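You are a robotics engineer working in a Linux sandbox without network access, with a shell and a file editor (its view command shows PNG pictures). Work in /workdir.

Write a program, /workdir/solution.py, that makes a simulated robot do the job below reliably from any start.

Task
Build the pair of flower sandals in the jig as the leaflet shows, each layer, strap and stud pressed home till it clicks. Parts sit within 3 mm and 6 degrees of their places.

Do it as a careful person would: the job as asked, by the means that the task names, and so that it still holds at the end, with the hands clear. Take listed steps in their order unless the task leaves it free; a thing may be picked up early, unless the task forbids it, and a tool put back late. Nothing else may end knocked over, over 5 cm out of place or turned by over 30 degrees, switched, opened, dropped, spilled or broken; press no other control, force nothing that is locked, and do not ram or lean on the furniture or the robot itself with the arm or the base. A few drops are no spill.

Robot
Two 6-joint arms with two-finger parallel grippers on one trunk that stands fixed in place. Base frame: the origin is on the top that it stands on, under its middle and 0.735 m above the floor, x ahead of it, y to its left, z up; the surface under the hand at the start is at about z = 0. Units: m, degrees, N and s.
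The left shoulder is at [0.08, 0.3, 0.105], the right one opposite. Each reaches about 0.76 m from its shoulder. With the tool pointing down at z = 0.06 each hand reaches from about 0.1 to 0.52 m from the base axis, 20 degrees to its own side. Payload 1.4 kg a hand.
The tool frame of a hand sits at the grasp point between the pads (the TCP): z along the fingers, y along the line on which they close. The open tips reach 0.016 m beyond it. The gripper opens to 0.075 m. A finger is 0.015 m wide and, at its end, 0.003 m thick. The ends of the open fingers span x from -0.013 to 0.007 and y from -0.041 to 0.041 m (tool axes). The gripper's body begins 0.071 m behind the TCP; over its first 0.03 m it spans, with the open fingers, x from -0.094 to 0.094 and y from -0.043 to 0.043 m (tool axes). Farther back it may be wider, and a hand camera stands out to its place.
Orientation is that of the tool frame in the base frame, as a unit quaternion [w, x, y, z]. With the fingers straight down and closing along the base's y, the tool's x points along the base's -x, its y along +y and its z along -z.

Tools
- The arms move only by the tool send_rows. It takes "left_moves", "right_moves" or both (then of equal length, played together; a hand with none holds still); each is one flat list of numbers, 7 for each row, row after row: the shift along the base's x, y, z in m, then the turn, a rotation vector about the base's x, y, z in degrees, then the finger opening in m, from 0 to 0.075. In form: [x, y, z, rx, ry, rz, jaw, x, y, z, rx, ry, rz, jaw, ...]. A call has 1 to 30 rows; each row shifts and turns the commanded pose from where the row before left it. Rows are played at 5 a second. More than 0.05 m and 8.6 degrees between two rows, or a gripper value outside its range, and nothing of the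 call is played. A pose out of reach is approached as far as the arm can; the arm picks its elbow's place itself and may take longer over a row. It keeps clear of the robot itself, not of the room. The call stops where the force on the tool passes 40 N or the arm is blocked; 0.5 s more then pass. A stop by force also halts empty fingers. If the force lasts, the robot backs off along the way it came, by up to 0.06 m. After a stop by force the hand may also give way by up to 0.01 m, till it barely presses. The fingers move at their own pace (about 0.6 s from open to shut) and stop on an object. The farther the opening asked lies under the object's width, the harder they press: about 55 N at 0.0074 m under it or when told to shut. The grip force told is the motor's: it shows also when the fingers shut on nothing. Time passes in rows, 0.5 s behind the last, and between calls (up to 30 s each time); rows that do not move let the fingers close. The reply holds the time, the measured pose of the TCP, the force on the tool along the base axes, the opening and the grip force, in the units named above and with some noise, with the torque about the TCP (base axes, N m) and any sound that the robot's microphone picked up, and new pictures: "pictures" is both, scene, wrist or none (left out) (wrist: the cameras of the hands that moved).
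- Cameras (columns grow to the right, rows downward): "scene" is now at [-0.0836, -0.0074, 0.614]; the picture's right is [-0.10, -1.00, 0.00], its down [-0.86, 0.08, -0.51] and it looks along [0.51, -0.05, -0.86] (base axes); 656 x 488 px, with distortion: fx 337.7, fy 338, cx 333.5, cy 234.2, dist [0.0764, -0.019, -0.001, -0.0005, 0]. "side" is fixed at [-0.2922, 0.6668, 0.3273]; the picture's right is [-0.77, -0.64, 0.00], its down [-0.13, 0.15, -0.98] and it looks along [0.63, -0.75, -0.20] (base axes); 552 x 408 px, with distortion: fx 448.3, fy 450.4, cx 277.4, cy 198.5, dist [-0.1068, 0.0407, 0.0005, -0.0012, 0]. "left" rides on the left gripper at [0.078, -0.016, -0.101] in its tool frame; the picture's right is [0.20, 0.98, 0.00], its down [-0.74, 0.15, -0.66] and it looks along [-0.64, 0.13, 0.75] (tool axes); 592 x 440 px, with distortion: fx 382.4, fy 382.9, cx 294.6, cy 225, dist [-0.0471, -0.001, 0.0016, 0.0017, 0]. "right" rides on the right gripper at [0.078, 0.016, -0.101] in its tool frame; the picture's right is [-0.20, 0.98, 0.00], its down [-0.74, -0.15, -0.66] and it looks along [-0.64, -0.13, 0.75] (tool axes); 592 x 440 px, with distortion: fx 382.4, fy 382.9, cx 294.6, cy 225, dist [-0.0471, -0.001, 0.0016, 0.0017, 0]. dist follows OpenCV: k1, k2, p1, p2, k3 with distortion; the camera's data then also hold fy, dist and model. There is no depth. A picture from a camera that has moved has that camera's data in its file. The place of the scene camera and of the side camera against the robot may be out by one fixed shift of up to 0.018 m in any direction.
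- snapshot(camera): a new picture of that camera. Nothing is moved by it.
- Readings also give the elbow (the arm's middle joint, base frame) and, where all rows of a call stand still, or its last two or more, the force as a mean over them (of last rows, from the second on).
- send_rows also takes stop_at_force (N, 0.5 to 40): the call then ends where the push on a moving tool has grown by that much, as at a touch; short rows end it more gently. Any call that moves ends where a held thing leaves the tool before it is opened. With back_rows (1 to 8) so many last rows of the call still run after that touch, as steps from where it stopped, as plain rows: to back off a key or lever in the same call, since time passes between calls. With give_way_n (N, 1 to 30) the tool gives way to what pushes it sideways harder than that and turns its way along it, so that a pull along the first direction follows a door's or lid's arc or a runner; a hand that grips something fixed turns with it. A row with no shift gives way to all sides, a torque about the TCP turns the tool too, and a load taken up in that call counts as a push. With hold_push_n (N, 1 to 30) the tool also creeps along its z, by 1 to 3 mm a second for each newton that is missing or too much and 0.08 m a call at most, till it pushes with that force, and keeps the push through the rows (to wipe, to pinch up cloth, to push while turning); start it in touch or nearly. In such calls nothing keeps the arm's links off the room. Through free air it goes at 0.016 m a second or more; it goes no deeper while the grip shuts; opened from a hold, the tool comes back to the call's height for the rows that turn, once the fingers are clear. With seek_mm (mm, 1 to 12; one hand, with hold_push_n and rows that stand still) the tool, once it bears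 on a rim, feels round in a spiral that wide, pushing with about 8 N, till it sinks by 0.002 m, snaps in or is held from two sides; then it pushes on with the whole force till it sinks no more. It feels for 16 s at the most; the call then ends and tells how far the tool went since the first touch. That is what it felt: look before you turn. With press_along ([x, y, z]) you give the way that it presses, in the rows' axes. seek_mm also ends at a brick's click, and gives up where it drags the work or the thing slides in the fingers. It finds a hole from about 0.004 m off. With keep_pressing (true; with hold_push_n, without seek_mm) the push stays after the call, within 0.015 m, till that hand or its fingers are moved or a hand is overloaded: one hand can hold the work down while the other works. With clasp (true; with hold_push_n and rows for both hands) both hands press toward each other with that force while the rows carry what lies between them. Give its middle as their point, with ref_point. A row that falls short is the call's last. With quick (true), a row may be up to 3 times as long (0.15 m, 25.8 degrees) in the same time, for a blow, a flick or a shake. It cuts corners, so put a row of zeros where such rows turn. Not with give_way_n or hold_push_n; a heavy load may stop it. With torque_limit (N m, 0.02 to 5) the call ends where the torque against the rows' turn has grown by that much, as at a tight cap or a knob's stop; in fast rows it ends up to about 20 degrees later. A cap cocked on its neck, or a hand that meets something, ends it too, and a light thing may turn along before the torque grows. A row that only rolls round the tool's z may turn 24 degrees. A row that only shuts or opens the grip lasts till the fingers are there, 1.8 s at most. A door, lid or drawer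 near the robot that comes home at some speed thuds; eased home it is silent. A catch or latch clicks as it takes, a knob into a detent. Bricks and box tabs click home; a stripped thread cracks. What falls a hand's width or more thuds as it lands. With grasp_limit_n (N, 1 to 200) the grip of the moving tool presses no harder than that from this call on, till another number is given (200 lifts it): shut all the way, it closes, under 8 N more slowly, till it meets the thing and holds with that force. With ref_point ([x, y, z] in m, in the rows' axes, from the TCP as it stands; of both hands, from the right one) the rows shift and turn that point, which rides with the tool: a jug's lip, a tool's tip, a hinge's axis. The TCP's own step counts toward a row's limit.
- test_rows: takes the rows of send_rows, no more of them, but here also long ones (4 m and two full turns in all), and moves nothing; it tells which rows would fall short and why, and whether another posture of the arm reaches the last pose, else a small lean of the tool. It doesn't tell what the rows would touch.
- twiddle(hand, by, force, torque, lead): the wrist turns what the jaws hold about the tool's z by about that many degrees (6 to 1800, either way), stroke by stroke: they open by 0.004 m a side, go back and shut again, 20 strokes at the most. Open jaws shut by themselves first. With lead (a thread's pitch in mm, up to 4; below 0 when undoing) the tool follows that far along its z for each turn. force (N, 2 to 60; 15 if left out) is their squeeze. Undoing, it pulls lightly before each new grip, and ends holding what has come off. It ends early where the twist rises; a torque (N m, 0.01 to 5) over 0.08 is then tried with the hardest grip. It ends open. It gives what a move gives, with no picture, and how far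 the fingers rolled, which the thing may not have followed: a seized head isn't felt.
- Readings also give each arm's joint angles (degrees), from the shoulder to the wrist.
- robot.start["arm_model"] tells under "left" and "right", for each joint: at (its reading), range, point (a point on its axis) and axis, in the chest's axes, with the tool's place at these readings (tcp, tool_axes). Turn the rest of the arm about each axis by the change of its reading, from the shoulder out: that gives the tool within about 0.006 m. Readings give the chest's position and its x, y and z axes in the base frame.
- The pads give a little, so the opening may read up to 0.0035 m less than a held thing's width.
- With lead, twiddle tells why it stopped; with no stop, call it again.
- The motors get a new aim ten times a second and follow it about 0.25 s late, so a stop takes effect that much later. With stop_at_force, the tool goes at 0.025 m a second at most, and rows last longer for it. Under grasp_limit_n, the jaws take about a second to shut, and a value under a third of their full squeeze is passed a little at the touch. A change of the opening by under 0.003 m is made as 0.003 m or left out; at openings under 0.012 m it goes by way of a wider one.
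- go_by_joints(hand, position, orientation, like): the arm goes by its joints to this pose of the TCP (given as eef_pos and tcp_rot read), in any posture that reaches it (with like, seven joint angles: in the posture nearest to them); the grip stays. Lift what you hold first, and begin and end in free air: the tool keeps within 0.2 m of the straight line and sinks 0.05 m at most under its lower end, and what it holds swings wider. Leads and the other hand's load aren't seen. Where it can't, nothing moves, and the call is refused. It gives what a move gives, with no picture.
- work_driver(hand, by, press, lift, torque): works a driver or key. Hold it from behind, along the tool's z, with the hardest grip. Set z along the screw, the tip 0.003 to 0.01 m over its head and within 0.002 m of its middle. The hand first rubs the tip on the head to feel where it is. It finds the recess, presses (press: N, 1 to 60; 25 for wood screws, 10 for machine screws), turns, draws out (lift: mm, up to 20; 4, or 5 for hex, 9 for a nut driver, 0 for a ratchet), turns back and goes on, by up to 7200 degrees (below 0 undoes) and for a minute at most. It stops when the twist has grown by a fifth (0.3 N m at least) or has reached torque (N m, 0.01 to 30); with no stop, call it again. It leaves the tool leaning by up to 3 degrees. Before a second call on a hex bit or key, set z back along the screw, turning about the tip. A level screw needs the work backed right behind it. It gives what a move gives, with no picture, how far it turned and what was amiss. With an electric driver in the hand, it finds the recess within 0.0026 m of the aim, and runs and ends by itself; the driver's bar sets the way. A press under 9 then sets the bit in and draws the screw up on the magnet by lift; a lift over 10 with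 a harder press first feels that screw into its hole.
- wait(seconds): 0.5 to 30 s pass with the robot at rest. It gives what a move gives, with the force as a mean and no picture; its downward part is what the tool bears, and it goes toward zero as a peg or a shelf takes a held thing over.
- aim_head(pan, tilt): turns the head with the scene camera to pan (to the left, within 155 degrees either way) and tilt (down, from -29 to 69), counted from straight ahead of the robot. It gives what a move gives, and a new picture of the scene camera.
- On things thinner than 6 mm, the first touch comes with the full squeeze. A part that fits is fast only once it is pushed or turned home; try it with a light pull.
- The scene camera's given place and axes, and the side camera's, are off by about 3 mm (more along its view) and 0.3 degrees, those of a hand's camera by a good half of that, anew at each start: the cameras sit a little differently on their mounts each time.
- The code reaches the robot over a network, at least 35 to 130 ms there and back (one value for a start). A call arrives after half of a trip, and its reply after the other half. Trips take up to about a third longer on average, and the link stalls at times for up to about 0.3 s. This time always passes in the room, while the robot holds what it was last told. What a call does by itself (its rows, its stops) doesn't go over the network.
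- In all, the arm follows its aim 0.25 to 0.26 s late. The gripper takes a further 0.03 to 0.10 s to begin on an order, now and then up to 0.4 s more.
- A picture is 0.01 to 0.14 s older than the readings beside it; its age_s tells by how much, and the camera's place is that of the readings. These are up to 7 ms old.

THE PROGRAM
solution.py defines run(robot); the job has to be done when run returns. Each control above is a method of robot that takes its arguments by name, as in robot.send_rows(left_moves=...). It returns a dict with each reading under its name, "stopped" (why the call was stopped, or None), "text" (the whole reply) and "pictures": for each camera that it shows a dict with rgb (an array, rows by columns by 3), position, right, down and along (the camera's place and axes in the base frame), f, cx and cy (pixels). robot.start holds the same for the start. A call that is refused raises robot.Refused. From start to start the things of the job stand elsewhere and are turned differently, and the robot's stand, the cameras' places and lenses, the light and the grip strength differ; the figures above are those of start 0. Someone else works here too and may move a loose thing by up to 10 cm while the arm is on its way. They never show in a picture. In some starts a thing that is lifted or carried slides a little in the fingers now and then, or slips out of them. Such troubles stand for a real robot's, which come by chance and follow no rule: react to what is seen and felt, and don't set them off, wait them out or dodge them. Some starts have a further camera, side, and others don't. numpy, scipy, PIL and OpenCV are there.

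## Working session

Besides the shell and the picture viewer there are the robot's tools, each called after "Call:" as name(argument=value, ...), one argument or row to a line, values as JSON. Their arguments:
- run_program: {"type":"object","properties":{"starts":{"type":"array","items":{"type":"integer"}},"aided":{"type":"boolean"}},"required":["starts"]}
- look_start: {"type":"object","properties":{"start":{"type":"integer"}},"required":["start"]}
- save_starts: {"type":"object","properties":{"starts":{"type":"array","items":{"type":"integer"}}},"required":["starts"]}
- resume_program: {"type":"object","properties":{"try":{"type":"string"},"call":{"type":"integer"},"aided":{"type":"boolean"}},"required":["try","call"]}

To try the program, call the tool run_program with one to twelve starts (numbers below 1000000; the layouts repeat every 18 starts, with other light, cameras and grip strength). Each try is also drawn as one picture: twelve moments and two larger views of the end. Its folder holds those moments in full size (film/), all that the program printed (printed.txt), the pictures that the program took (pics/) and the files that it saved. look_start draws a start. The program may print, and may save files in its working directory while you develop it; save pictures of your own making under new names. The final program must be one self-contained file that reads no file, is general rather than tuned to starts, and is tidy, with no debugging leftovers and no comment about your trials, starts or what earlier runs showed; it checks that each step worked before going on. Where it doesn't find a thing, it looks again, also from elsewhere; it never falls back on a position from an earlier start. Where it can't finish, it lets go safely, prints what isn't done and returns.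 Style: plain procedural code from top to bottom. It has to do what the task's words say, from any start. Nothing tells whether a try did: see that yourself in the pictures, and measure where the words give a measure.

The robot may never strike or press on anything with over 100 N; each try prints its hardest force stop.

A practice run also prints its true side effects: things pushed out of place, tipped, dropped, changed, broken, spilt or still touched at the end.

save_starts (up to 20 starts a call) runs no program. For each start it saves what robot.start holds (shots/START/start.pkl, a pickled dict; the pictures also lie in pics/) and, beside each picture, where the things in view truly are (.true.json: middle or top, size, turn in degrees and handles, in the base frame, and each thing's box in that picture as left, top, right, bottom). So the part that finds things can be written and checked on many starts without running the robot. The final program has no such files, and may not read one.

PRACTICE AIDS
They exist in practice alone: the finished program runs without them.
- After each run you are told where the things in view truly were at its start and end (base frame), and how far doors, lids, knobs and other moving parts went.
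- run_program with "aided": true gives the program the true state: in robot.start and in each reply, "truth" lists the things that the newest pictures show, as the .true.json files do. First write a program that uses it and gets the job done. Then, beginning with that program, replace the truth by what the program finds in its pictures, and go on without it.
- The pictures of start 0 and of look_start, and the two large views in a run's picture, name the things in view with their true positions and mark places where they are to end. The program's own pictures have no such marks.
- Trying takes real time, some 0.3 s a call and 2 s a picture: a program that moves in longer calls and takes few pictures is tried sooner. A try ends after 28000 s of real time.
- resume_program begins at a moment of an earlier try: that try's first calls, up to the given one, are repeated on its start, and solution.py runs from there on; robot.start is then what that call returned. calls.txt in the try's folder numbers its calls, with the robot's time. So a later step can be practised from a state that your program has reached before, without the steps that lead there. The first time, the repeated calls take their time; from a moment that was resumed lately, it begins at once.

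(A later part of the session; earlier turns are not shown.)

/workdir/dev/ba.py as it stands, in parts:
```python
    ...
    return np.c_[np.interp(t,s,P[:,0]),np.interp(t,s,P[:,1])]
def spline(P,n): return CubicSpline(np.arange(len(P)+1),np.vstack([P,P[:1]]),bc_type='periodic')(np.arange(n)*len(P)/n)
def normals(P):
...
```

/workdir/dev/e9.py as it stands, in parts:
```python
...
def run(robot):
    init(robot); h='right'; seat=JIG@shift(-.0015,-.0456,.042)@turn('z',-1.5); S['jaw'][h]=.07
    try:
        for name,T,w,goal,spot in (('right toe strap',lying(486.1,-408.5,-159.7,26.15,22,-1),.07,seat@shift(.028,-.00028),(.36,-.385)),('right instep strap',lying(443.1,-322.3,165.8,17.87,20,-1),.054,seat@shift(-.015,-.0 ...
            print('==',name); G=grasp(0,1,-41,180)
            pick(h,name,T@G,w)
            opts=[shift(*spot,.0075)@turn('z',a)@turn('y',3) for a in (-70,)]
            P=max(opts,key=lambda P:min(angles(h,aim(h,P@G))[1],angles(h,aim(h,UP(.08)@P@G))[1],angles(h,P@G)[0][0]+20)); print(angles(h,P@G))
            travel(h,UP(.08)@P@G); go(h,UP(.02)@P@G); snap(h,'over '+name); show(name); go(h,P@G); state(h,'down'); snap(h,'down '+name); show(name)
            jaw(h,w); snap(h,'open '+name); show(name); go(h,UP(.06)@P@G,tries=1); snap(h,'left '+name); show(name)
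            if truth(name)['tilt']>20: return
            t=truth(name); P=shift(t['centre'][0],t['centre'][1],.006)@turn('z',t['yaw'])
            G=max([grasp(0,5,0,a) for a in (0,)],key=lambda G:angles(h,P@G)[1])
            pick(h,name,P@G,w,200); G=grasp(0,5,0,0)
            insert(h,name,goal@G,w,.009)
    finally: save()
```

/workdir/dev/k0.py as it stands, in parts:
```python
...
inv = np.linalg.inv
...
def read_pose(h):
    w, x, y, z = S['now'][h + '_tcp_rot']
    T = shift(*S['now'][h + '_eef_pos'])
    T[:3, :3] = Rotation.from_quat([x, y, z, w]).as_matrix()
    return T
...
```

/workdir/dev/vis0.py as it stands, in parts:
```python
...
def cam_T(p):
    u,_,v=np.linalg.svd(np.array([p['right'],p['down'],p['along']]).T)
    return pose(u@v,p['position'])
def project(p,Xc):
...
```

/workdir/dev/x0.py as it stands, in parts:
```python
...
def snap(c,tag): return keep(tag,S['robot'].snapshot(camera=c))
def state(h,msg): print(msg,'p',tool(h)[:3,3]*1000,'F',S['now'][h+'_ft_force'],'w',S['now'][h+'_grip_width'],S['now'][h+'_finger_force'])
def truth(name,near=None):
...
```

View /workdir/view/b.png

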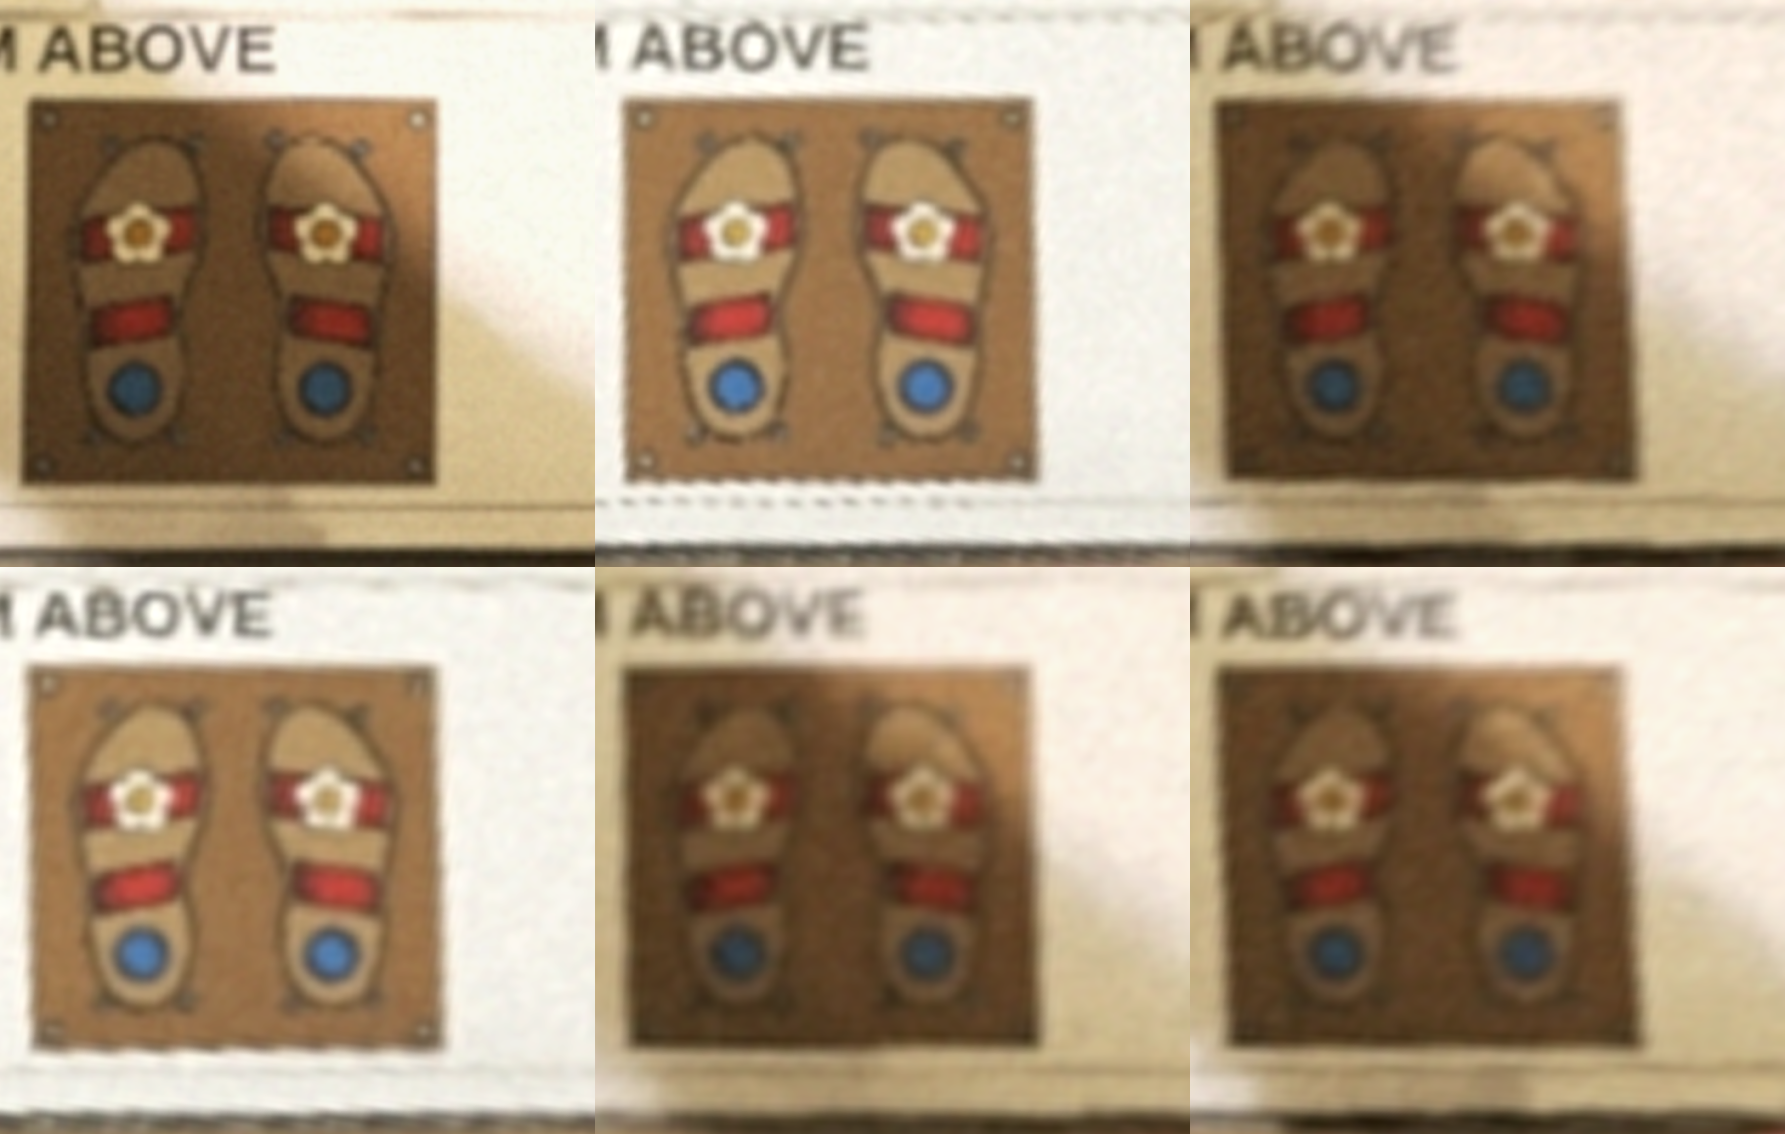

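```bash
mkdir -p /workdir/dev/src; cd /workdir/dev/src; df -h /workdir | tail -1; python3 -c "import scipy,cv2,numpy;print(scipy.__version__,cv2.__version__,numpy.__version__)"; ls ../../runs/013_start0/pics | head -4;  ls ../../runs/013_start0/pics | wc -l; du -sh ../../runs/013_start0
cat > a_base.py <<'E'
"""Build the pair of flower sandals in the jig, in the order of the leaflet.

The head camera finds the jig, and views of the jig calibrate both arms. The hand cameras find the
parts by fitting their known shapes to edges in the pictures. Each part is picked up, regrasped on
the table where it has to be turned, lined up with its seat by sight, pressed home and checked.

Lengths are in mm and angles in degrees. Poses are 4 x 4 matrices in the jig's frame: its origin is
on the table under the jig's middle, and the toes point along x.
"""
from functools import lru_cache

import cv2
import numpy as np
from numpy.linalg import inv, norm
from scipy.interpolate import CubicSpline
from scipy.spatial.transform import Rotation

SIDES = {'left': 1, 'right': -1}

# The leaflet's steps. on, seat: what carries the part, and its place there on the left sandal.
# entry: how far above its seat it begins to engage. turns: how many ways round it fits.
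# width: the opening of the fingers on it. top: its height where it can be pressed.
KINDS = {
    'tread': dict(on='jig', seat=(0, 45.56, 14), entry=8, click=False, turns=1, width=50, top=7.6),
    'midsole': dict(on='tread', seat=(0, 0, 8), entry=6, click=True, turns=1, width=52.6, top=12.4),
    'cushion': dict(on='midsole', seat=(-48, 0.5, 6.8), entry=6, click=False, turns=24, width=23, top=13),
    'footbed': dict(on='midsole', seat=(0, 0, 13), entry=7, click=True, turns=1, width=52, top=7),
    'toe strap': dict(on='footbed', seat=(28, 0.28, 7), entry=6, click=True, turns=1, width=54, top=41.5),
    'instep strap': dict(on='footbed', seat=(-15, 2.88, 7), entry=6, click=True, turns=1, width=37.5, top=40),
    'flower': dict(on='toe strap', seat=(0, 0, 29.7), entry=12, click=False, turns=5, width=29, top=5.6),
    'stud': dict(on='toe strap', seat=(0, 0, 36.2), entry=5.5, click=True, turns=24, width=13, top=12.2),
}
SOLES = ('tread', 'midsole', 'footbed')

# Straps: outer and inner (half span, height), width along the foot, half the distance of the tabs.
STRAPS = {'toe strap': ((27.6, 28.45), (24.6, 25.3), 22.1, 26.15),
          'instep strap': ((19.35, 39.9), (16.4, 36.7), 20.1, 17.85)}
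TAB, STAGGER, STAND = 6, 4, 12  # a tab's length, its lead along the foot, the height of a footbed's stand

SOLE_OUTLINE = np.array([
    (-75.0, 0.3), (-73.6, -7.8), (-69.0, -14.6), (-62.2, -19.4), (-54.6, -22.4), (-46.5, -24.2),
    (-38.3, -24.9), (-30.0, -24.3), (-21.9, -22.8), (-13.7, -21.5), (-5.5, -22.5), (2.3, -25.1),
    (9.9, -28.3), (17.7, -31.1), (25.8, -32.8), (34.1, -33.1), (42.3, -32.4), (50.5, -31.2),
    (58.5, -29.2), (66.0, -25.8), (72.2, -20.3), (75.4, -12.8), (75.9, -4.6), (73.9, 3.4),
    (69.3, 10.3), (63.3, 16.0), (56.8, 21.0), (49.8, 25.5), (42.5, 29.4), (34.8, 32.3),
    (26.7, 33.8), (18.4, 33.4), (10.3, 32.1), (2.2, 30.2), (-5.9, 28.6), (-14.1, 27.5),
    (-22.4, 27.3), (-30.6, 27.3), (-38.9, 26.7), (-47.1, 25.5), (-55.1, 23.4), (-62.7, 20.2),
    (-69.4, 15.4), (-73.7, 8.4)])
JIG_SIZE = (94.8, 99.5, 14)
JIG_PINS = [(72.8, 60.2), (73.5, 18.3), (-72.1, 65.9), (-70.9, 25.2),
            (75.6, -20.4), (70.5, -62.5), (-72.1, -26.3), (-70.9, -67.0)]

# The bench round the jig, as boxes (x from, x to, y from, y to, height) to keep clear of.
FURNITURE = [(-500, 700, -700, -452, 900), (550, 700, -700, 900, 900), (-65, 135, 400, 505, 105),
             (150, 232, 380, 560, 20), (-300, 700, 525, 900, 155)]
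LEAFLETS = [(236, -215, 215), (236, 355, 900)]  # x of the foot, y from, y to; they lean back 1 in 2
TABLE = (-320, 236, -450, 450)

# A finger's sections along the tool's z: z, x by the camera, x away from it, y inside, y outside at both.
FINGER = np.array([[-72, 7, -62, 4, 27, 22], [-57.3, 6.9, -60, 3.6, 26.5, 20], [-26.7, 7.4, -42.1, 1.8, 13.3, 8],
                   [-11.7, 6.9, -28.3, 0.8, 7.6, 4], [2.6, 6.8, -15.6, 0, 5.1, 2.5], [15.5, 6.6, -4.2, 0.2, 3, 2]])
TIP = np.array([1.5, 0, 15.5])

FOOT, SHOULDER, UPPER, FORE, WRIST, TOOL = (60, 300), (20, 105.2), 264, (-60, 245), 74, (44, 166.3)
JOINT_LOW, JOINT_HIGH = np.array([-140, -88, 2, -88, -88, -118]), np.array([140, 118, 175, 88, 88, 118])
PARKED = np.array([0., -25, 80, 80, 0, 0])

# An arm's errors: six joint offsets, two wrist sags, its foot's shift and lean, the tool's shift and lean.
ERROR_MEAN = np.array([0] * 6 + [0.55] * 2 + [0] * 10)
ERROR_SPREAD = np.array([1.2, 1.2, 1.2, 3, 3, 3, 0.2, 0.2, 15, 15, 4, 0.7, 0.7, 0.7, 0.7, 0.7, 0.2, 0.2])
PLAY = (0.6, 0.6, 0.6, 0.15, 0.15, 0.15)  # what no calibration foretells

S = {}


class Trouble(Exception):
    """A step did not work out, and has to be planned afresh."""


# ---------------------------------------------------------------- poses

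def unit(v):
    return v / np.maximum(norm(v, axis=-1, keepdims=True), 1e-12)


def shift(x=0., y=0., z=0.):
    offset = np.stack(np.broadcast_arrays(x, y, z), -1)
    pose = np.tile(np.eye(4), offset.shape[:-1] + (1, 1))
    pose[..., :3, 3] = offset
    return pose


def turn(axis, degrees):
    a = np.radians(degrees)
    i, j = {'x': (1, 2), 'y': (2, 0), 'z': (0, 1)}[axis]
    pose = np.tile(np.eye(4), np.shape(a) + (1, 1))
    pose[..., i, i] = pose[..., j, j] = np.cos(a)
    pose[..., j, i], pose[..., i, j] = np.sin(a), -np.sin(a)
    return pose


def twist(x):
    """The pose of a shift and a rotation vector."""
    pose = shift(x[..., 0], x[..., 1], x[..., 2])
    rotation = Rotation.from_rotvec(np.radians(x[..., 3:]).reshape(-1, 3)).as_matrix()
    pose[..., :3, :3] = rotation.reshape(pose.shape[:-2] + (3, 3))
    return pose


def untwist(pose):
    vector = Rotation.from_matrix(pose[..., :3, :3].reshape(-1, 3, 3)).as_rotvec()
    return np.concatenate([pose[..., :3, 3], np.degrees(vector).reshape(pose.shape[:-2] + (3,))], -1)


def carry(pose, points):
    return points @ np.swapaxes(pose[..., :3, :3], -1, -2) + pose[..., None, :3, 3]


def offset(a, b):
    """The shift and the turn that take pose a to pose b, in the axes that both are given in."""
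    return np.r_[b[:3, 3] - a[:3, 3], untwist(b @ inv(a))[3:]]


def origin(pose):
    return shift(*pose[:3, 3])


def slid(pose, towards):
    """The pose shifted and turned on the table's plane only, as near as it gets to another."""
    x, y, _, _, _, yaw = offset(pose, towards)
    return shift(x, y) @ origin(pose) @ turn('z', yaw) @ inv(origin(pose)) @ pose


def spread(sigmas):
    return np.diag(np.square(sigmas))


def adjoint(pose):
    """Takes small twists from the pose's own frame to the frame that it is given in."""
    rotation = pose[:3, :3]
    lever = np.radians(np.cross(pose[:3, 3], rotation.T).T)
    return np.block([[rotation, lever], [np.zeros((3, 3)), rotation]])


def reframed(covariance, pose):
    return adjoint(pose) @ covariance @ adjoint(pose).T


DOWN = turn('y', 180)


# ---------------------------------------------------------------- the arms' kinematics

def links(q):
    """Shoulder, elbow, both wrist joints and the tool, seen from the arm's foot."""
    shoulder = turn('z', q[..., 0]) @ shift(SHOULDER[0], 0, SHOULDER[1]) @ turn('y', q[..., 1])
    elbow = shoulder @ shift(z=UPPER) @ turn('y', q[..., 2])
    wrist = elbow @ shift(FORE[0], 0, FORE[1]) @ turn('y', q[..., 3])
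    palm = wrist @ shift(z=WRIST) @ turn('x', q[..., 4])
    return shoulder, elbow, wrist, palm, palm @ turn('z', q[..., 5]) @ shift(TOOL[0], 0, TOOL[1])


def angles(pose):
    """Joint angles for a tool pose seen from the arm's foot, and how far they are from their limits."""
    x, z = pose[..., :3, 0], pose[..., :3, 2]
    palm = pose[..., :3, 3] - TOOL[0] * x - TOOL[1] * z
    pan = np.arctan2(palm[..., 1], palm[..., 0])
    c, s = np.cos(pan), np.sin(pan)
    pitch = np.arctan2(z[..., 0] * c + z[..., 1] * s, z[..., 2]) % (2 * np.pi)
    swing = np.arcsin(np.clip(z[..., 0] * s - z[..., 1] * c, -1, 1))
    unrolled = np.stack([np.cos(pitch) * c, np.cos(pitch) * s, -np.sin(pitch)], -1)
    roll = np.arctan2((x * np.cross(z, unrolled)).sum(-1), (x * unrolled).sum(-1))
    out = np.hypot(palm[..., 0], palm[..., 1]) - WRIST * np.sin(pitch) - SHOULDER[0]
    up = palm[..., 2] - WRIST * np.cos(pitch) - SHOULDER[1]
    length, kink = np.hypot(*FORE), np.arctan2(*FORE)
    bend = np.arccos(np.clip((out ** 2 + up ** 2 - UPPER ** 2 - length ** 2) / (2 * UPPER * length), -1, 1))
    lift = np.arctan2(out, up) - np.arctan2(length * np.sin(bend), UPPER + length * np.cos(bend))
    q = np.degrees(np.stack([pan, lift, bend - kink, pitch - lift - bend + kink, swing, roll], -1))
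    return q, np.minimum(np.minimum(q - JOINT_LOW, JOINT_HIGH - q).min(-1), np.degrees(bend) - 12)


def foot(hand, errors=None):
    e = S['errors'][hand] if errors is None else errors
    nominal = S['base'] @ shift(FOOT[0], FOOT[1] * SIDES[hand])
    return nominal @ shift(e[..., 8], e[..., 9], e[..., 10]) @ turn('x', e[..., 11]) @ turn('y', e[..., 12])


def joint_errors(q, e):
    pitch, swing = np.radians(q[..., 1:4].sum(-1)), np.radians(q[..., 4])
    sag = [e[..., 6] * np.sin(pitch) * (0.74 + 0.76 * np.cos(swing)), e[..., 7] * 0.76 * np.sin(swing) * np.cos(pitch)]
    return e[..., :6] + np.stack(sag, -1) @ np.eye(6)[3:5]


def tool_error(e):
    return shift(e[..., 13], e[..., 14], e[..., 15]) @ turn('x', e[..., 16]) @ turn('y', e[..., 17])


def tool_at(hand, q, errors=None):
    """Where the tool truly is when the joints read q."""
    e = S['errors'][hand] if errors is None else errors
    return foot(hand, e) @ links(q + joint_errors(q, e))[-1] @ tool_error(e)


def joints_for(hand, pose):
    """The joint readings at which the tool truly has this pose, and their margin."""
    e = S['errors'][hand]
    true, margin = angles(inv(foot(hand)) @ pose @ inv(tool_error(e)))
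    q = true - joint_errors(true - e[:6], e)
    return q, np.minimum(margin + 3, np.minimum(q - JOINT_LOW, JOINT_HIGH - q).min(-1))


def joints(hand):
    w, x, y, z = S['now'][hand + '_tcp_rot']
    pose = shift(*np.multiply(S['now'][hand + '_eef_pos'], 1000) - (FOOT[0], FOOT[1] * SIDES[hand], 0))
    pose[:3, :3] = Rotation.from_quat([x, y, z, w]).as_matrix()
    return angles(pose)[0]


def tool(hand):
    return tool_at(hand, joints(hand))


def gape(hand):
    return 1000 * S['now'][hand + '_grip_width']


def other(hand):
    return 'right' if hand == 'left' else 'left'


# ---------------------------------------------------------------- the shapes of things

def circle(radius, centre=(0, 0), count=32):
    a = np.arange(count) * 2 * np.pi / count
    return np.c_[np.cos(a), np.sin(a)] * radius + centre


def polygon(corners, counts):
    corners = np.array(corners, float)
    return np.vstack([np.linspace(a, b, n, endpoint=False)
                      for a, b, n in zip(corners, np.roll(corners, -1, 0), counts)])


def rectangle(centre, half_x, half_y, counts):
    return polygon([(-half_x, -half_y), (half_x, -half_y), (half_x, half_y), (-half_x, half_y)], counts * 2) + centre


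def loop_normals(loop):
    along = unit(np.roll(loop, -1, 0) - np.roll(loop, 1, 0))
    return np.c_[along[:, 1], -along[:, 0]]


def sole_outline(side, grown=0.):
    count = len(SOLE_OUTLINE)
    spline = CubicSpline(np.arange(count + 1), np.vstack([SOLE_OUTLINE, SOLE_OUTLINE[:1]]), bc_type='periodic')
    loop = spline(np.arange(120) * count / 120)
    return ((loop + grown * loop_normals(loop)) * (1, side))[::side]


def loft(rings, upright=1, hole=False, frame=np.eye(4)):
    """Samples of the edges of a body through (loop, z) rings: a point, its direction, both faces' normals."""
    a = carry(frame, np.array([np.c_[loop, np.full(len(loop), z)] for loop, z in rings]))
    b = np.roll(a, -1, 1)
    walls = unit(np.cross(b[:-1] + b[1:] - a[:-1] - a[1:], a[1:] + b[1:] - a[:-1] - b[:-1])) * (-1 if hole else 1)
    cap = np.broadcast_to(unit(np.cross(frame[:3, 0], frame[:3, 1])), a[:1].shape)
    faces = np.concatenate([-cap, walls, cap])
    edges = [np.stack([(a + b) / 2, unit(b - a), faces[:-1], faces[1:]], 2)]
    for s in (np.arange(upright) + 0.5) / upright:
        rise = a[1:] - a[:-1]
        edges.append(np.stack([a[:-1] + s * rise, unit(rise), np.roll(walls, 1, 1), walls], 2))
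    return np.concatenate(edges).reshape(-1, 4, 3)


def prism(loop, low, high, **how):
    return loft([(loop, low), (loop, high)], **how)


def lathe(profile, centre=(0, 0), count=16, **how):
    return loft([(circle(radius, centre, count), z) for radius, z in profile], **how)


def solid(loops, low, high, frame=np.eye(4)):
    """A prism that hides things, as a mask with four cells to the mm."""
    corner = loops[0].min(0) - 0.5
    mask = np.zeros((4 * (loops[0].max(0) - corner) + 3).astype(int)[::-1], np.uint8)
    cv2.fillPoly(mask, [np.round(64 * (loop - corner)).astype(np.int32) for loop in loops], 1, shift=4)
    return dict(mask=cv2.erode(mask, np.ones((3, 3))), frame=frame, low=np.r_[corner, low + 0.15],
                high=np.r_[corner + (np.array(mask.shape[::-1]) - 1) / 4, high - 0.15])


def jig_shape():
    half_x, half_y, top = JIG_SIZE
    plate = rectangle((0, 0), half_x, half_y, [20, 20])
    edges = [prism(plate, 0, top)]
    edges += [lathe([(4.5, top), (4.5, top + 5.6), (2, top + 9)], pin, 12) for pin in JIG_PINS]
    edges += [lathe([(4, top), (4, top + 1.5)], (85.3 * i, 90.3 * j), 12) for i in (1, -1) for j in (1, -1)]
    for side in SIDES.values():
        line = sole_outline(side, -0.67) + (0, KINDS['tread']['seat'][1] * side)
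        printed = prism(line, top, top + 1)[:len(line)]
        printed[:, 2:] = 0
        edges.append(printed)
    return edges, solid([plate], 0, top)


def sole_shape(kind, side):
    top = KINDS[kind]['top']
    outline = sole_outline(side, {'tread': -0.35, 'midsole': 0, 'footbed': 0.15}[kind])
    edges, holes = [prism(outline, 0, top)], []
    if kind == 'tread':
        edges += [lathe([(3, top), (2.9, 12.7)], peg, 12) for peg in ((47, 0), (-21, 1.4 * side))]
    if kind == 'midsole':
        holes = [circle(13.35, (-48, 0.6 * side))]
        edges += [prism(holes[0], 6.7, top, hole=True), lathe([(3, top), (2.9, 15.2)], (52, -0.6 * side), 12)]
    if kind == 'footbed':
        holes = [circle(13.1, (-48, 0.45 * side))]
        for strap, (_, _, _, half) in STRAPS.items():
            x, y, _ = KINDS[strap]['seat']
            holes += [rectangle((x - STAGGER * k, (y + half * k) * side), 8, 1.9, [6, 1]) for k in (1, -1)]
        edges += [prism(hole, 0, top, hole=True)[len(hole):2 * len(hole)] for hole in holes]
    return edges, solid([outline] + holes, 0, top)


def strap_shape(kind, side):
    """An arch over its two tabs, sheared so that the inner tab is nearer to the toes."""
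    outer, inner, width, half = STRAPS[kind]
    a = np.linspace(0, np.pi, 29)
    arc = np.c_[np.cos(a), np.sin(a)]
    arch = np.vstack([arc * outer, arc[::-1] * inner])
    frame = np.array([[-STAGGER / half * side, 0, 1, 0], [1, 0, 0, 0], [0, 1, 0, 0], [0, 0, 0, 1]])
    edges = [prism(arch, -width / 2, width / 2, upright=7, frame=frame)]
    for y in (half, -half):
        tab = prism(rectangle((y, -TAB / 2), 1.2, TAB / 2, [1, 2]), -7.1, 7.1, upright=5, frame=frame)
        edges.append(tab[tab[:, 0, 2] < -0.1])
    if kind == 'toe strap':
        edges.append(lathe([(2.5, 31), (2.5, 40.2), (1.3, 41.4)], count=12, upright=4)[24:])
    return edges, solid([arch], -width / 2, width / 2, frame)


def small_shape(kind):
    if kind == 'cushion':
        return [lathe([(12.3, 0), (12.3, 11.1), (10.4, 13)], count=40, upright=4)], solid([circle(12.3)], 0, 11.1)
    if kind == 'stud':
        dome = [(6.9 * np.cos(a), 6.5 + 5.7 * np.sin(a)) for a in np.linspace(0, 1.45, 7)]
        return [lathe([(6.9, 0)] + dome, count=32, upright=2)], solid([circle(6.9)], 0, 6.5)
    a = np.arange(60) * np.pi / 30
    b = (a + np.pi / 5) % (2 * np.pi / 5) - np.pi / 5
    radius = 9.36 * np.cos(b) + np.sqrt(6.5 ** 2 - (9.36 * np.sin(b)) ** 2)
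    petals, hole, top = radius[:, None] * circle(1, count=60), circle(3.2, count=12), KINDS[kind]['top']
    return [prism(petals, 0, top), prism(hole, 0, top, hole=True)], solid([petals, hole], 0, top)


def finger_rings(side, opening, counts=(1, 1, 1, 1)):
    return [((polygon([(far, inside), (near, inside), (near, out_near), (far, out_far)], counts)
              + (0, opening / 2))[::side] * (1, side), z) for z, near, far, inside, out_near, out_far in FINGER]


@lru_cache(None)
def shape(kind, side):
    """Edge samples (printed lines have no faces), what the thing hides, and points all over its skin."""
    if kind == 'finger':
        return dict(edges=loft(finger_rings(side, 75)[1:], upright=10)[4:], solid=None)
    edges, body = (jig_shape() if kind == 'jig' else sole_shape(kind, side) if kind in SOLES
                   else strap_shape(kind, side) if kind in STRAPS else small_shape(kind))
    edges = np.concatenate(edges)
    cells = np.argwhere(body['mask'][::12, ::12])[:, ::-1] * 3 + body['low'][:2]
    face = carry(body['frame'], np.c_[cells, np.full(len(cells), body['high'][2])])
    return dict(edges=edges, solid=body, face=face, skin=np.vstack([edges[:, 0], face]))


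def skin(thing):
    return carry(thing['pose'], shape(thing['kind'], thing['side'])['skin'])


E
cat > b_see.py <<'E'
# ---------------------------------------------------------------- fitting shapes to pictures

def camera_pose(picture):
    pose = shift(*np.multiply(picture['position'], 1000))
    u, _, v = np.linalg.svd(np.c_[picture['right'], picture['down'], picture['along']])
    pose[:3, :3] = u @ v
    return pose


def as_view(picture, pose):
    """The picture without distortion. 'free' holds each pixel's distance from where nothing can be seen."""
    f, cx, cy = picture['f'], picture['cx'], picture['cy']
    lens = np.array([[f, 0, cx], [0, picture.get('fy', f), cy], [0, 0, 1]])
    ideal = np.array([[f, 0, cx], [0, f, cy], [0, 0, 1]])
    height, width = picture['rgb'].shape[:2]
    u, v = cv2.initUndistortRectifyMap(lens, np.array(picture.get('dist', [0] * 5), float), None, ideal,
                                       (width, height), cv2.CV_32FC1)
    rgb = cv2.remap(picture['rgb'].astype(np.float32), u, v, cv2.INTER_CUBIC, borderMode=cv2.BORDER_REPLICATE)
    inside = (u > 0) & (u < width - 1) & (v > 0) & (v < height - 1)
    return dict(rgb=cv2.GaussianBlur(rgb.clip(0, 255), (0, 0), 0.6), f=f, centre=np.array([cx, cy]), pose=pose,
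                free=free_map(inside), fields={})


def free_map(mask):
    return cv2.distanceTransform(np.pad(mask[1:-1, 1:-1], 1).astype(np.uint8), cv2.DIST_L2, 3)


def project(view, points):
    """Pixels of points that are given in the camera's frame."""
    return view['f'] * points[..., :2] / np.maximum(points[..., 2:], 1) + view['centre']


def pixels(view, points):
    return project(view, carry(inv(view['pose']), points))


def sample(image, uv):
    column = np.clip(uv[..., 0] + 0.5, 0, image.shape[1] - 1).astype(int)
    return image[np.clip(uv[..., 1] + 0.5, 0, image.shape[0] - 1).astype(int), column]


def hand_view(hand, picture):
    """A view from a hand's camera, with the gripper masked out."""
    mount = S['mount'][hand]
    view = as_view(picture, tool(hand) @ mount)
    mask = (view['free'] > 0).astype(np.uint8)
    mask[365:] = 0
    for side in SIDES.values():
        rings = [np.c_[loop, np.full(4, z)] for loop, z in finger_rings(side, gape(hand))]
        for pair in zip(rings, rings[1:]):
            corners = np.round(project(view, carry(inv(mount), np.vstack(pair)))).astype(np.int32)
            cv2.fillConvexPoly(mask, cv2.convexHull(corners), 0)
    return dict(view, free=free_map(mask), hand=hand, q=joints(hand))


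def tone(view):
    """Log brightness and, weighted up as shadows hardly change it, log colour."""
    mix = np.array([np.ones(3) / 6, np.array([1, -1, 0]) * 1.41, np.array([1, 1, -2]) * 0.82], np.float32)
    return np.log(view['rgb'] + 12) @ mix.T


def edge_field(image, floor):
    """Edges as vectors at twice their normal's angle, of length near 1 where they are clear."""
    gx, gy = cv2.Sobel(image, -1, 1, 0) / 8, cv2.Sobel(image, -1, 0, 1) / 8
    xx, yy, xy = (gx * gx).sum(2), (gy * gy).sum(2), (gx * gy).sum(2)
    return np.dstack([xx - yy, 2 * xy]) / (xx + yy + floor ** 2)[..., None]


def field(view, blur):
    fields = view['fields']
    if blur not in fields:
        fields[blur] = (cv2.GaussianBlur(field(view, 0), (0, 0), blur) if blur else
                        edge_field(tone(view), 0.02) * (view['free'] > 3)[..., None])
    return fields[blur]


def doubled(normals):
    x, y = normals[..., 0], normals[..., 1]
    return np.stack([x * x - y * y, 2 * x * y], -1)


def hidden(points, eye, things):
    """Which points some thing hides from the eye."""
    out = np.zeros(len(points), bool)
    for thing in things:
        body = shape(thing['kind'], thing['side'])['solid']
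        if body is None:
            continue
        local = inv(thing['pose'] @ body['frame'])
        start = carry(local, points)
        ray = carry(local, eye[None]) - start + 1e-9
        a, b = (body['low'] - start) / ray, (body['high'] - start) / ray
        enter = np.maximum(np.minimum(a, b).max(1), 0.5 / norm(ray, axis=1))
        leave = np.minimum(np.maximum(a, b).min(1), 1)
        k = np.flatnonzero((leave > enter) & ~out)
        steps = enter[k, None] + (leave - enter)[k, None] * np.linspace(0, 1, 24)
        cells = 4 * (start[k, None, :2] + ray[k, None, :2] * steps[..., None] - body['low'][:2])
        out[k] = sample(body['mask'], cells).any(1)
    return out


def visible_edges(view, things, others, margin):
    """Points of the things' outlines, creases and printed lines in the view.

    Gives them with their normals in the picture (outward on outlines), and which are outline or print.
    """
    eye, found = view['pose'][:3, 3], []
    for thing in things:
        edges = shape(thing['kind'], thing['side'])['edges']
        facing = np.einsum('nk,njk->nj', carry(inv(thing['pose']), eye[None]) - edges[:, 0], edges[:, 2:]) > 0
        outline, printed = facing[:, 0] != facing[:, 1], ~edges[:, 2].any(1)
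        crease = facing.all(1) & ((edges[:, 2] * edges[:, 3]).sum(1) < 0.6) & (thing['kind'] != 'finger')
        keep = outline | crease | printed
        edges = edges[keep] @ thing['pose'][:3, :3].T
        found.append(np.c_[edges[:, 0] + thing['pose'][:3, 3], edges[:, 1], edges[:, 2] + edges[:, 3],
                           outline[keep], printed[keep]])
    found = np.vstack(found)
    if margin is not None:
        found = found[sample(view['free'], pixels(view, found[:, :3])) > margin]
    found = found[~hidden(found[:, :3], eye, [*things, *others])]
    points = found[:, :3]
    uv = pixels(view, points)
    normals = unit(pixels(view, points + 0.1 * found[:, 3:6]) - uv)[:, ::-1] * (1, -1)
    normals[((pixels(view, points + 0.1 * found[:, 6:9]) - uv) * normals).sum(1) < 0] *= -1
    return points, normals, found[:, 9] > 0, found[:, 10] > 0


def find_edges(view, uv, normals, printed, reach):
    """How far along its normal the picture's edge (or dark line) lies from each point, and its strength."""
    steps = np.arange(-reach - 1, reach + 1.01, 0.5)
    across = normals[:, ::-1] * (-1, 1)
    profile = 0
    for aside in (-1.2, 0, 1.2):
        grid = ((uv + aside * across)[:, None] + normals[:, None] * steps[:, None]).astype(np.float32)
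        profile = profile + cv2.remap(view['rgb'], grid, None, cv2.INTER_LINEAR, borderMode=cv2.BORDER_REPLICATE) / 3
    steps, before, after = steps[2:-2], profile[:, :-4], profile[:, 4:]
    ratio = np.log(after + 12) - np.log(before + 12)
    strength = np.hypot(0.5 * ratio.mean(2), 2 * norm(ratio - ratio.mean(2, keepdims=True), axis=2))
    slope = norm(after - before, axis=2)
    grey = np.pad(profile[printed].mean(2), ((0, 0), (3, 3)), 'edge')
    left, middle, right = grey[:, :-10], grey[:, 5:-5], grey[:, 10:]
    slope[printed] = (left + right) / 2 - middle
    strength[printed] = np.maximum(np.minimum(left, right) - middle, 0) / (middle + 12)
    strength[:, [0, -1]] = 0
    strength[:, 1:-1] *= (slope[:, 1:-1] >= slope[:, :-2]) & (slope[:, 1:-1] > slope[:, 2:])
    i = np.arange(len(uv))
    j = np.clip((np.sqrt(strength) * np.exp(-0.5 * (steps / (0.8 * reach)) ** 2)).argmax(1), 1, len(steps) - 2)
    a, b, c = slope[i, j - 1], slope[i, j], slope[i, j + 1]
    return steps[j] + 0.5 * np.clip(0.5 * (a - c) / np.minimum(a - 2 * b + c, -1e-6), -1, 1), strength[i, j]


def moved(things, motion):
    return [dict(thing, pose=motion @ thing['pose']) for thing in things]


def rough_fit(views, things, pivot, covariance, others=(), count=400, finest=1):
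    """A random search for the twist about the pivot that lays the things' edges on the pictures' edges."""
    root, rng = np.linalg.cholesky(covariance + 1e-8 * np.eye(6)), np.random.default_rng(0)
    sets, reach = [], 0
    for view in views:
        points, normals, _, _ = visible_edges(view, things, others, None)
        near = np.flatnonzero(np.abs(pixels(view, points) - view['centre']).max(1) < 340)
        near = near[::1 + len(near) * len(views) // 260]
        if len(near):
            camera, points = inv(view['pose']) @ pivot, carry(inv(pivot), points[near])
            sets.append((view, camera, points, doubled(normals[near])))
            sway = project(view, carry(camera @ twist(root.T), points)) - project(view, carry(camera, points))
            reach = max(reach, np.sqrt(np.median((sway ** 2).sum((0, 2))) / 2))
    best, score, scale = np.zeros((1, 6)), 0, 1.1
    for blur in [b for b in (9, 9, 5, 5, 3, 3, 2, 1) if finest <= b < 0.6 * reach or b == finest] if sets else ():
        tried = np.vstack([best, best[rng.integers(len(best), size=count)] + scale * rng.normal(size=(count, 6))])
        motions = twist(tried @ root.T)
        scores = sum((sample(field(view, blur), project(view, carry(camera @ motions, points))) * wanted).sum((1, 2))
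                     for view, camera, points, wanted in sets) / sum(len(s[2]) for s in sets)
        scores *= np.exp(-0.01 * (tried ** 2).sum(1))
        best, score = tried[np.argsort(-scores)[:count // 25]], scores.max()
        scale = min(0.6 * scale, 0.8 * blur / reach)
    return root @ best[0], score


def fit(views, things, pivot, covariance, others=(), count=400):
    """Fit the things, as one body, to the views; the covariance is that of their twist about the pivot.

    Gives the twist, the motion that it means, what the pictures alone tell of it (an information
    matrix), the share of the edges that were found, and the number of edge points in sight.
    """
    x = rough_fit(views, things, pivot, covariance, others, count)[0]
    prior = inv(covariance + 1e-8 * np.eye(6))
    quality, told, seen = 0, np.zeros((6, 6)), 0
    for reach in (3, 2.5, 2, 1.5, 1.5):
        placed, rows = moved(things, pivot @ twist(x) @ inv(pivot)), []
        for view in views:
            points, normals, outline, printed = visible_edges(view, placed, others, 4)
            if len(points):
                uv = pixels(view, points)
                pull = np.stack([((pixels(view, points + 0.01 * axis) - uv) * normals).sum(1) / 0.01
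                                 for axis in pivot[:3, :3].T], 1)
                lever = np.radians(np.cross(carry(inv(pivot), points) - x[:3], pull))
                clear = (sample(field(view, 0.7), uv) * doubled(normals)).sum(1)
                rows.append(np.c_[pull, lever, outline, np.c_[find_edges(view, uv, normals, printed, reach)], clear])
        seen = sum(map(len, rows))
        if seen < 12:
            return dict(twist=0 * x, motion=np.eye(4), told=0 * told, quality=0, seen=seen)
        rows = np.vstack(rows)
        slopes, (miss, strength, clear) = rows[:, :7], rows[:, 7:].T
        weight = np.clip(strength / 0.15, 0, 1) * (strength > 0.04) / (1 + (miss / (0.3 * reach)) ** 2) ** 2
        weight *= min(1, 80 / (weight.sum() + 1e-9)) / 0.45 ** 2
        normal, pulled = slopes.T @ (slopes * weight[:, None]), slopes.T @ (weight * miss)
        # Blur makes all outlines look a little wider or narrower: that is solved for too, and dropped.
        coupling = normal[:6, 6] / (normal[6, 6] + 1 / 0.3 ** 2)
        told = normal[:6, :6] - np.outer(coupling, normal[6, :6])
        x = x + np.linalg.solve(told + prior, pulled[:6] - coupling * pulled[6] - prior @ x)
        quality = np.mean((np.abs(miss) < 1) & (strength > 0.04) & (clear > 0.1))
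    return dict(twist=x, motion=pivot @ twist(x) @ inv(pivot), told=told, quality=quality, seen=seen)


# ---------------------------------------------------------------- calibration

def nominal_mount(hand):
    side = SIDES[hand]
    return camera_pose(dict(position=(0.078, -0.016 * side, -0.101), right=(0.2028 * side, 0.9792, 0),
                            down=(-0.7387, 0.153 * side, -0.6565), along=(-0.6428, 0.1331 * side, 0.7544)))


def find_mount(hand, pictures):
    """The camera's true place on the gripper, from how the open fingers look."""
    mount = nominal_mount(hand)
    views = [as_view(picture, mount) for picture in pictures]
    for view in views:
        view['free'][320:] = 0
    fingers = [dict(kind='finger', side=side, pose=np.eye(4)) for side in SIDES.values()]
    found = fit(views, fingers, mount, spread((1.8, 1.8, 1.8, 0.1, 0.1, 0.1)), count=1000)
    return inv(found['motion']) @ mount


def error_slopes(hand, q):
    """How the tool's pose, in its own frame, changes with each of the arm's errors."""
    varied = tool_at(hand, q, S['errors'][hand] + 0.01 * np.eye(len(ERROR_MEAN)))
    return untwist(inv(tool_at(hand, q)) @ varied).T / 0.01


def doubt(hand, q):
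    """The covariance of the tool's true pose about its reckoned one, in its own frame."""
    slopes = error_slopes(hand, q)
    return slopes @ S['error covariance'][hand] @ slopes.T + spread(PLAY)


def learn(view, found, pivot, covariance, looseness):
    """Refine an arm's errors by a fit of things whose own pose is uncertain by the looseness."""
    hand, q = view['hand'], view['q']
    reckoned = view['pose'] @ inv(S['mount'][hand])
    to_pivot = adjoint(inv(pivot) @ reckoned)
    fade = inv(np.eye(6) + found['told'] @ (looseness + to_pivot @ spread(PLAY) @ to_pivot.T))
    pull = (found['told'] + inv(covariance + 1e-8 * np.eye(6))) @ found['twist']
    S['lessons'][hand].append((q, reckoned, pivot, fade @ found['told'], fade @ pull))
    for _ in range(2):
        normal = inv(spread(ERROR_SPREAD))
        pulled = normal @ (ERROR_MEAN - S['errors'][hand])
        for q, reckoned, pivot, told, pull in S['lessons'][hand]:
            true = tool_at(hand, q)
            seeming = untwist(inv(pivot) @ reckoned @ inv(true) @ pivot)
            slopes = -adjoint(inv(pivot) @ true) @ error_slopes(hand, q)
            normal = normal + slopes.T @ told @ slopes
            pulled = pulled + slopes.T @ (pull - told @ seeming)
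        S['errors'][hand] = S['errors'][hand] + np.linalg.solve(normal, pulled)
    S['error covariance'][hand] = inv(normal)


def landmarks():
    return [S['jig']] + [part for part in S['parts'] if part['home']]


def anchor(view, others=(), teach=True, count=400):
    """Correct a hand view's pose by the jig and what is built on it. Tells whether that worked."""
    hand, pivot = view['hand'], view['pose']
    covariance = 2 * reframed(doubt(hand, view['q']), inv(S['mount'][hand]))
    found = fit([view], landmarks(), pivot, covariance, others, count)
    if found['quality'] < 0.4 or found['seen'] < 60:
        return False
    if teach:
        learn(view, found, pivot, covariance, np.zeros((6, 6)))
    view['pose'] = inv(found['motion']) @ view['pose']
    return True


E
```

```text
/dev/vda        252G  2.0G   80G   3% /
1.16.1 4.12.0 2.3.5
152_right.json
152_right.png
158_right.json
158_right.png
70
31M	../../runs/013_start0
```

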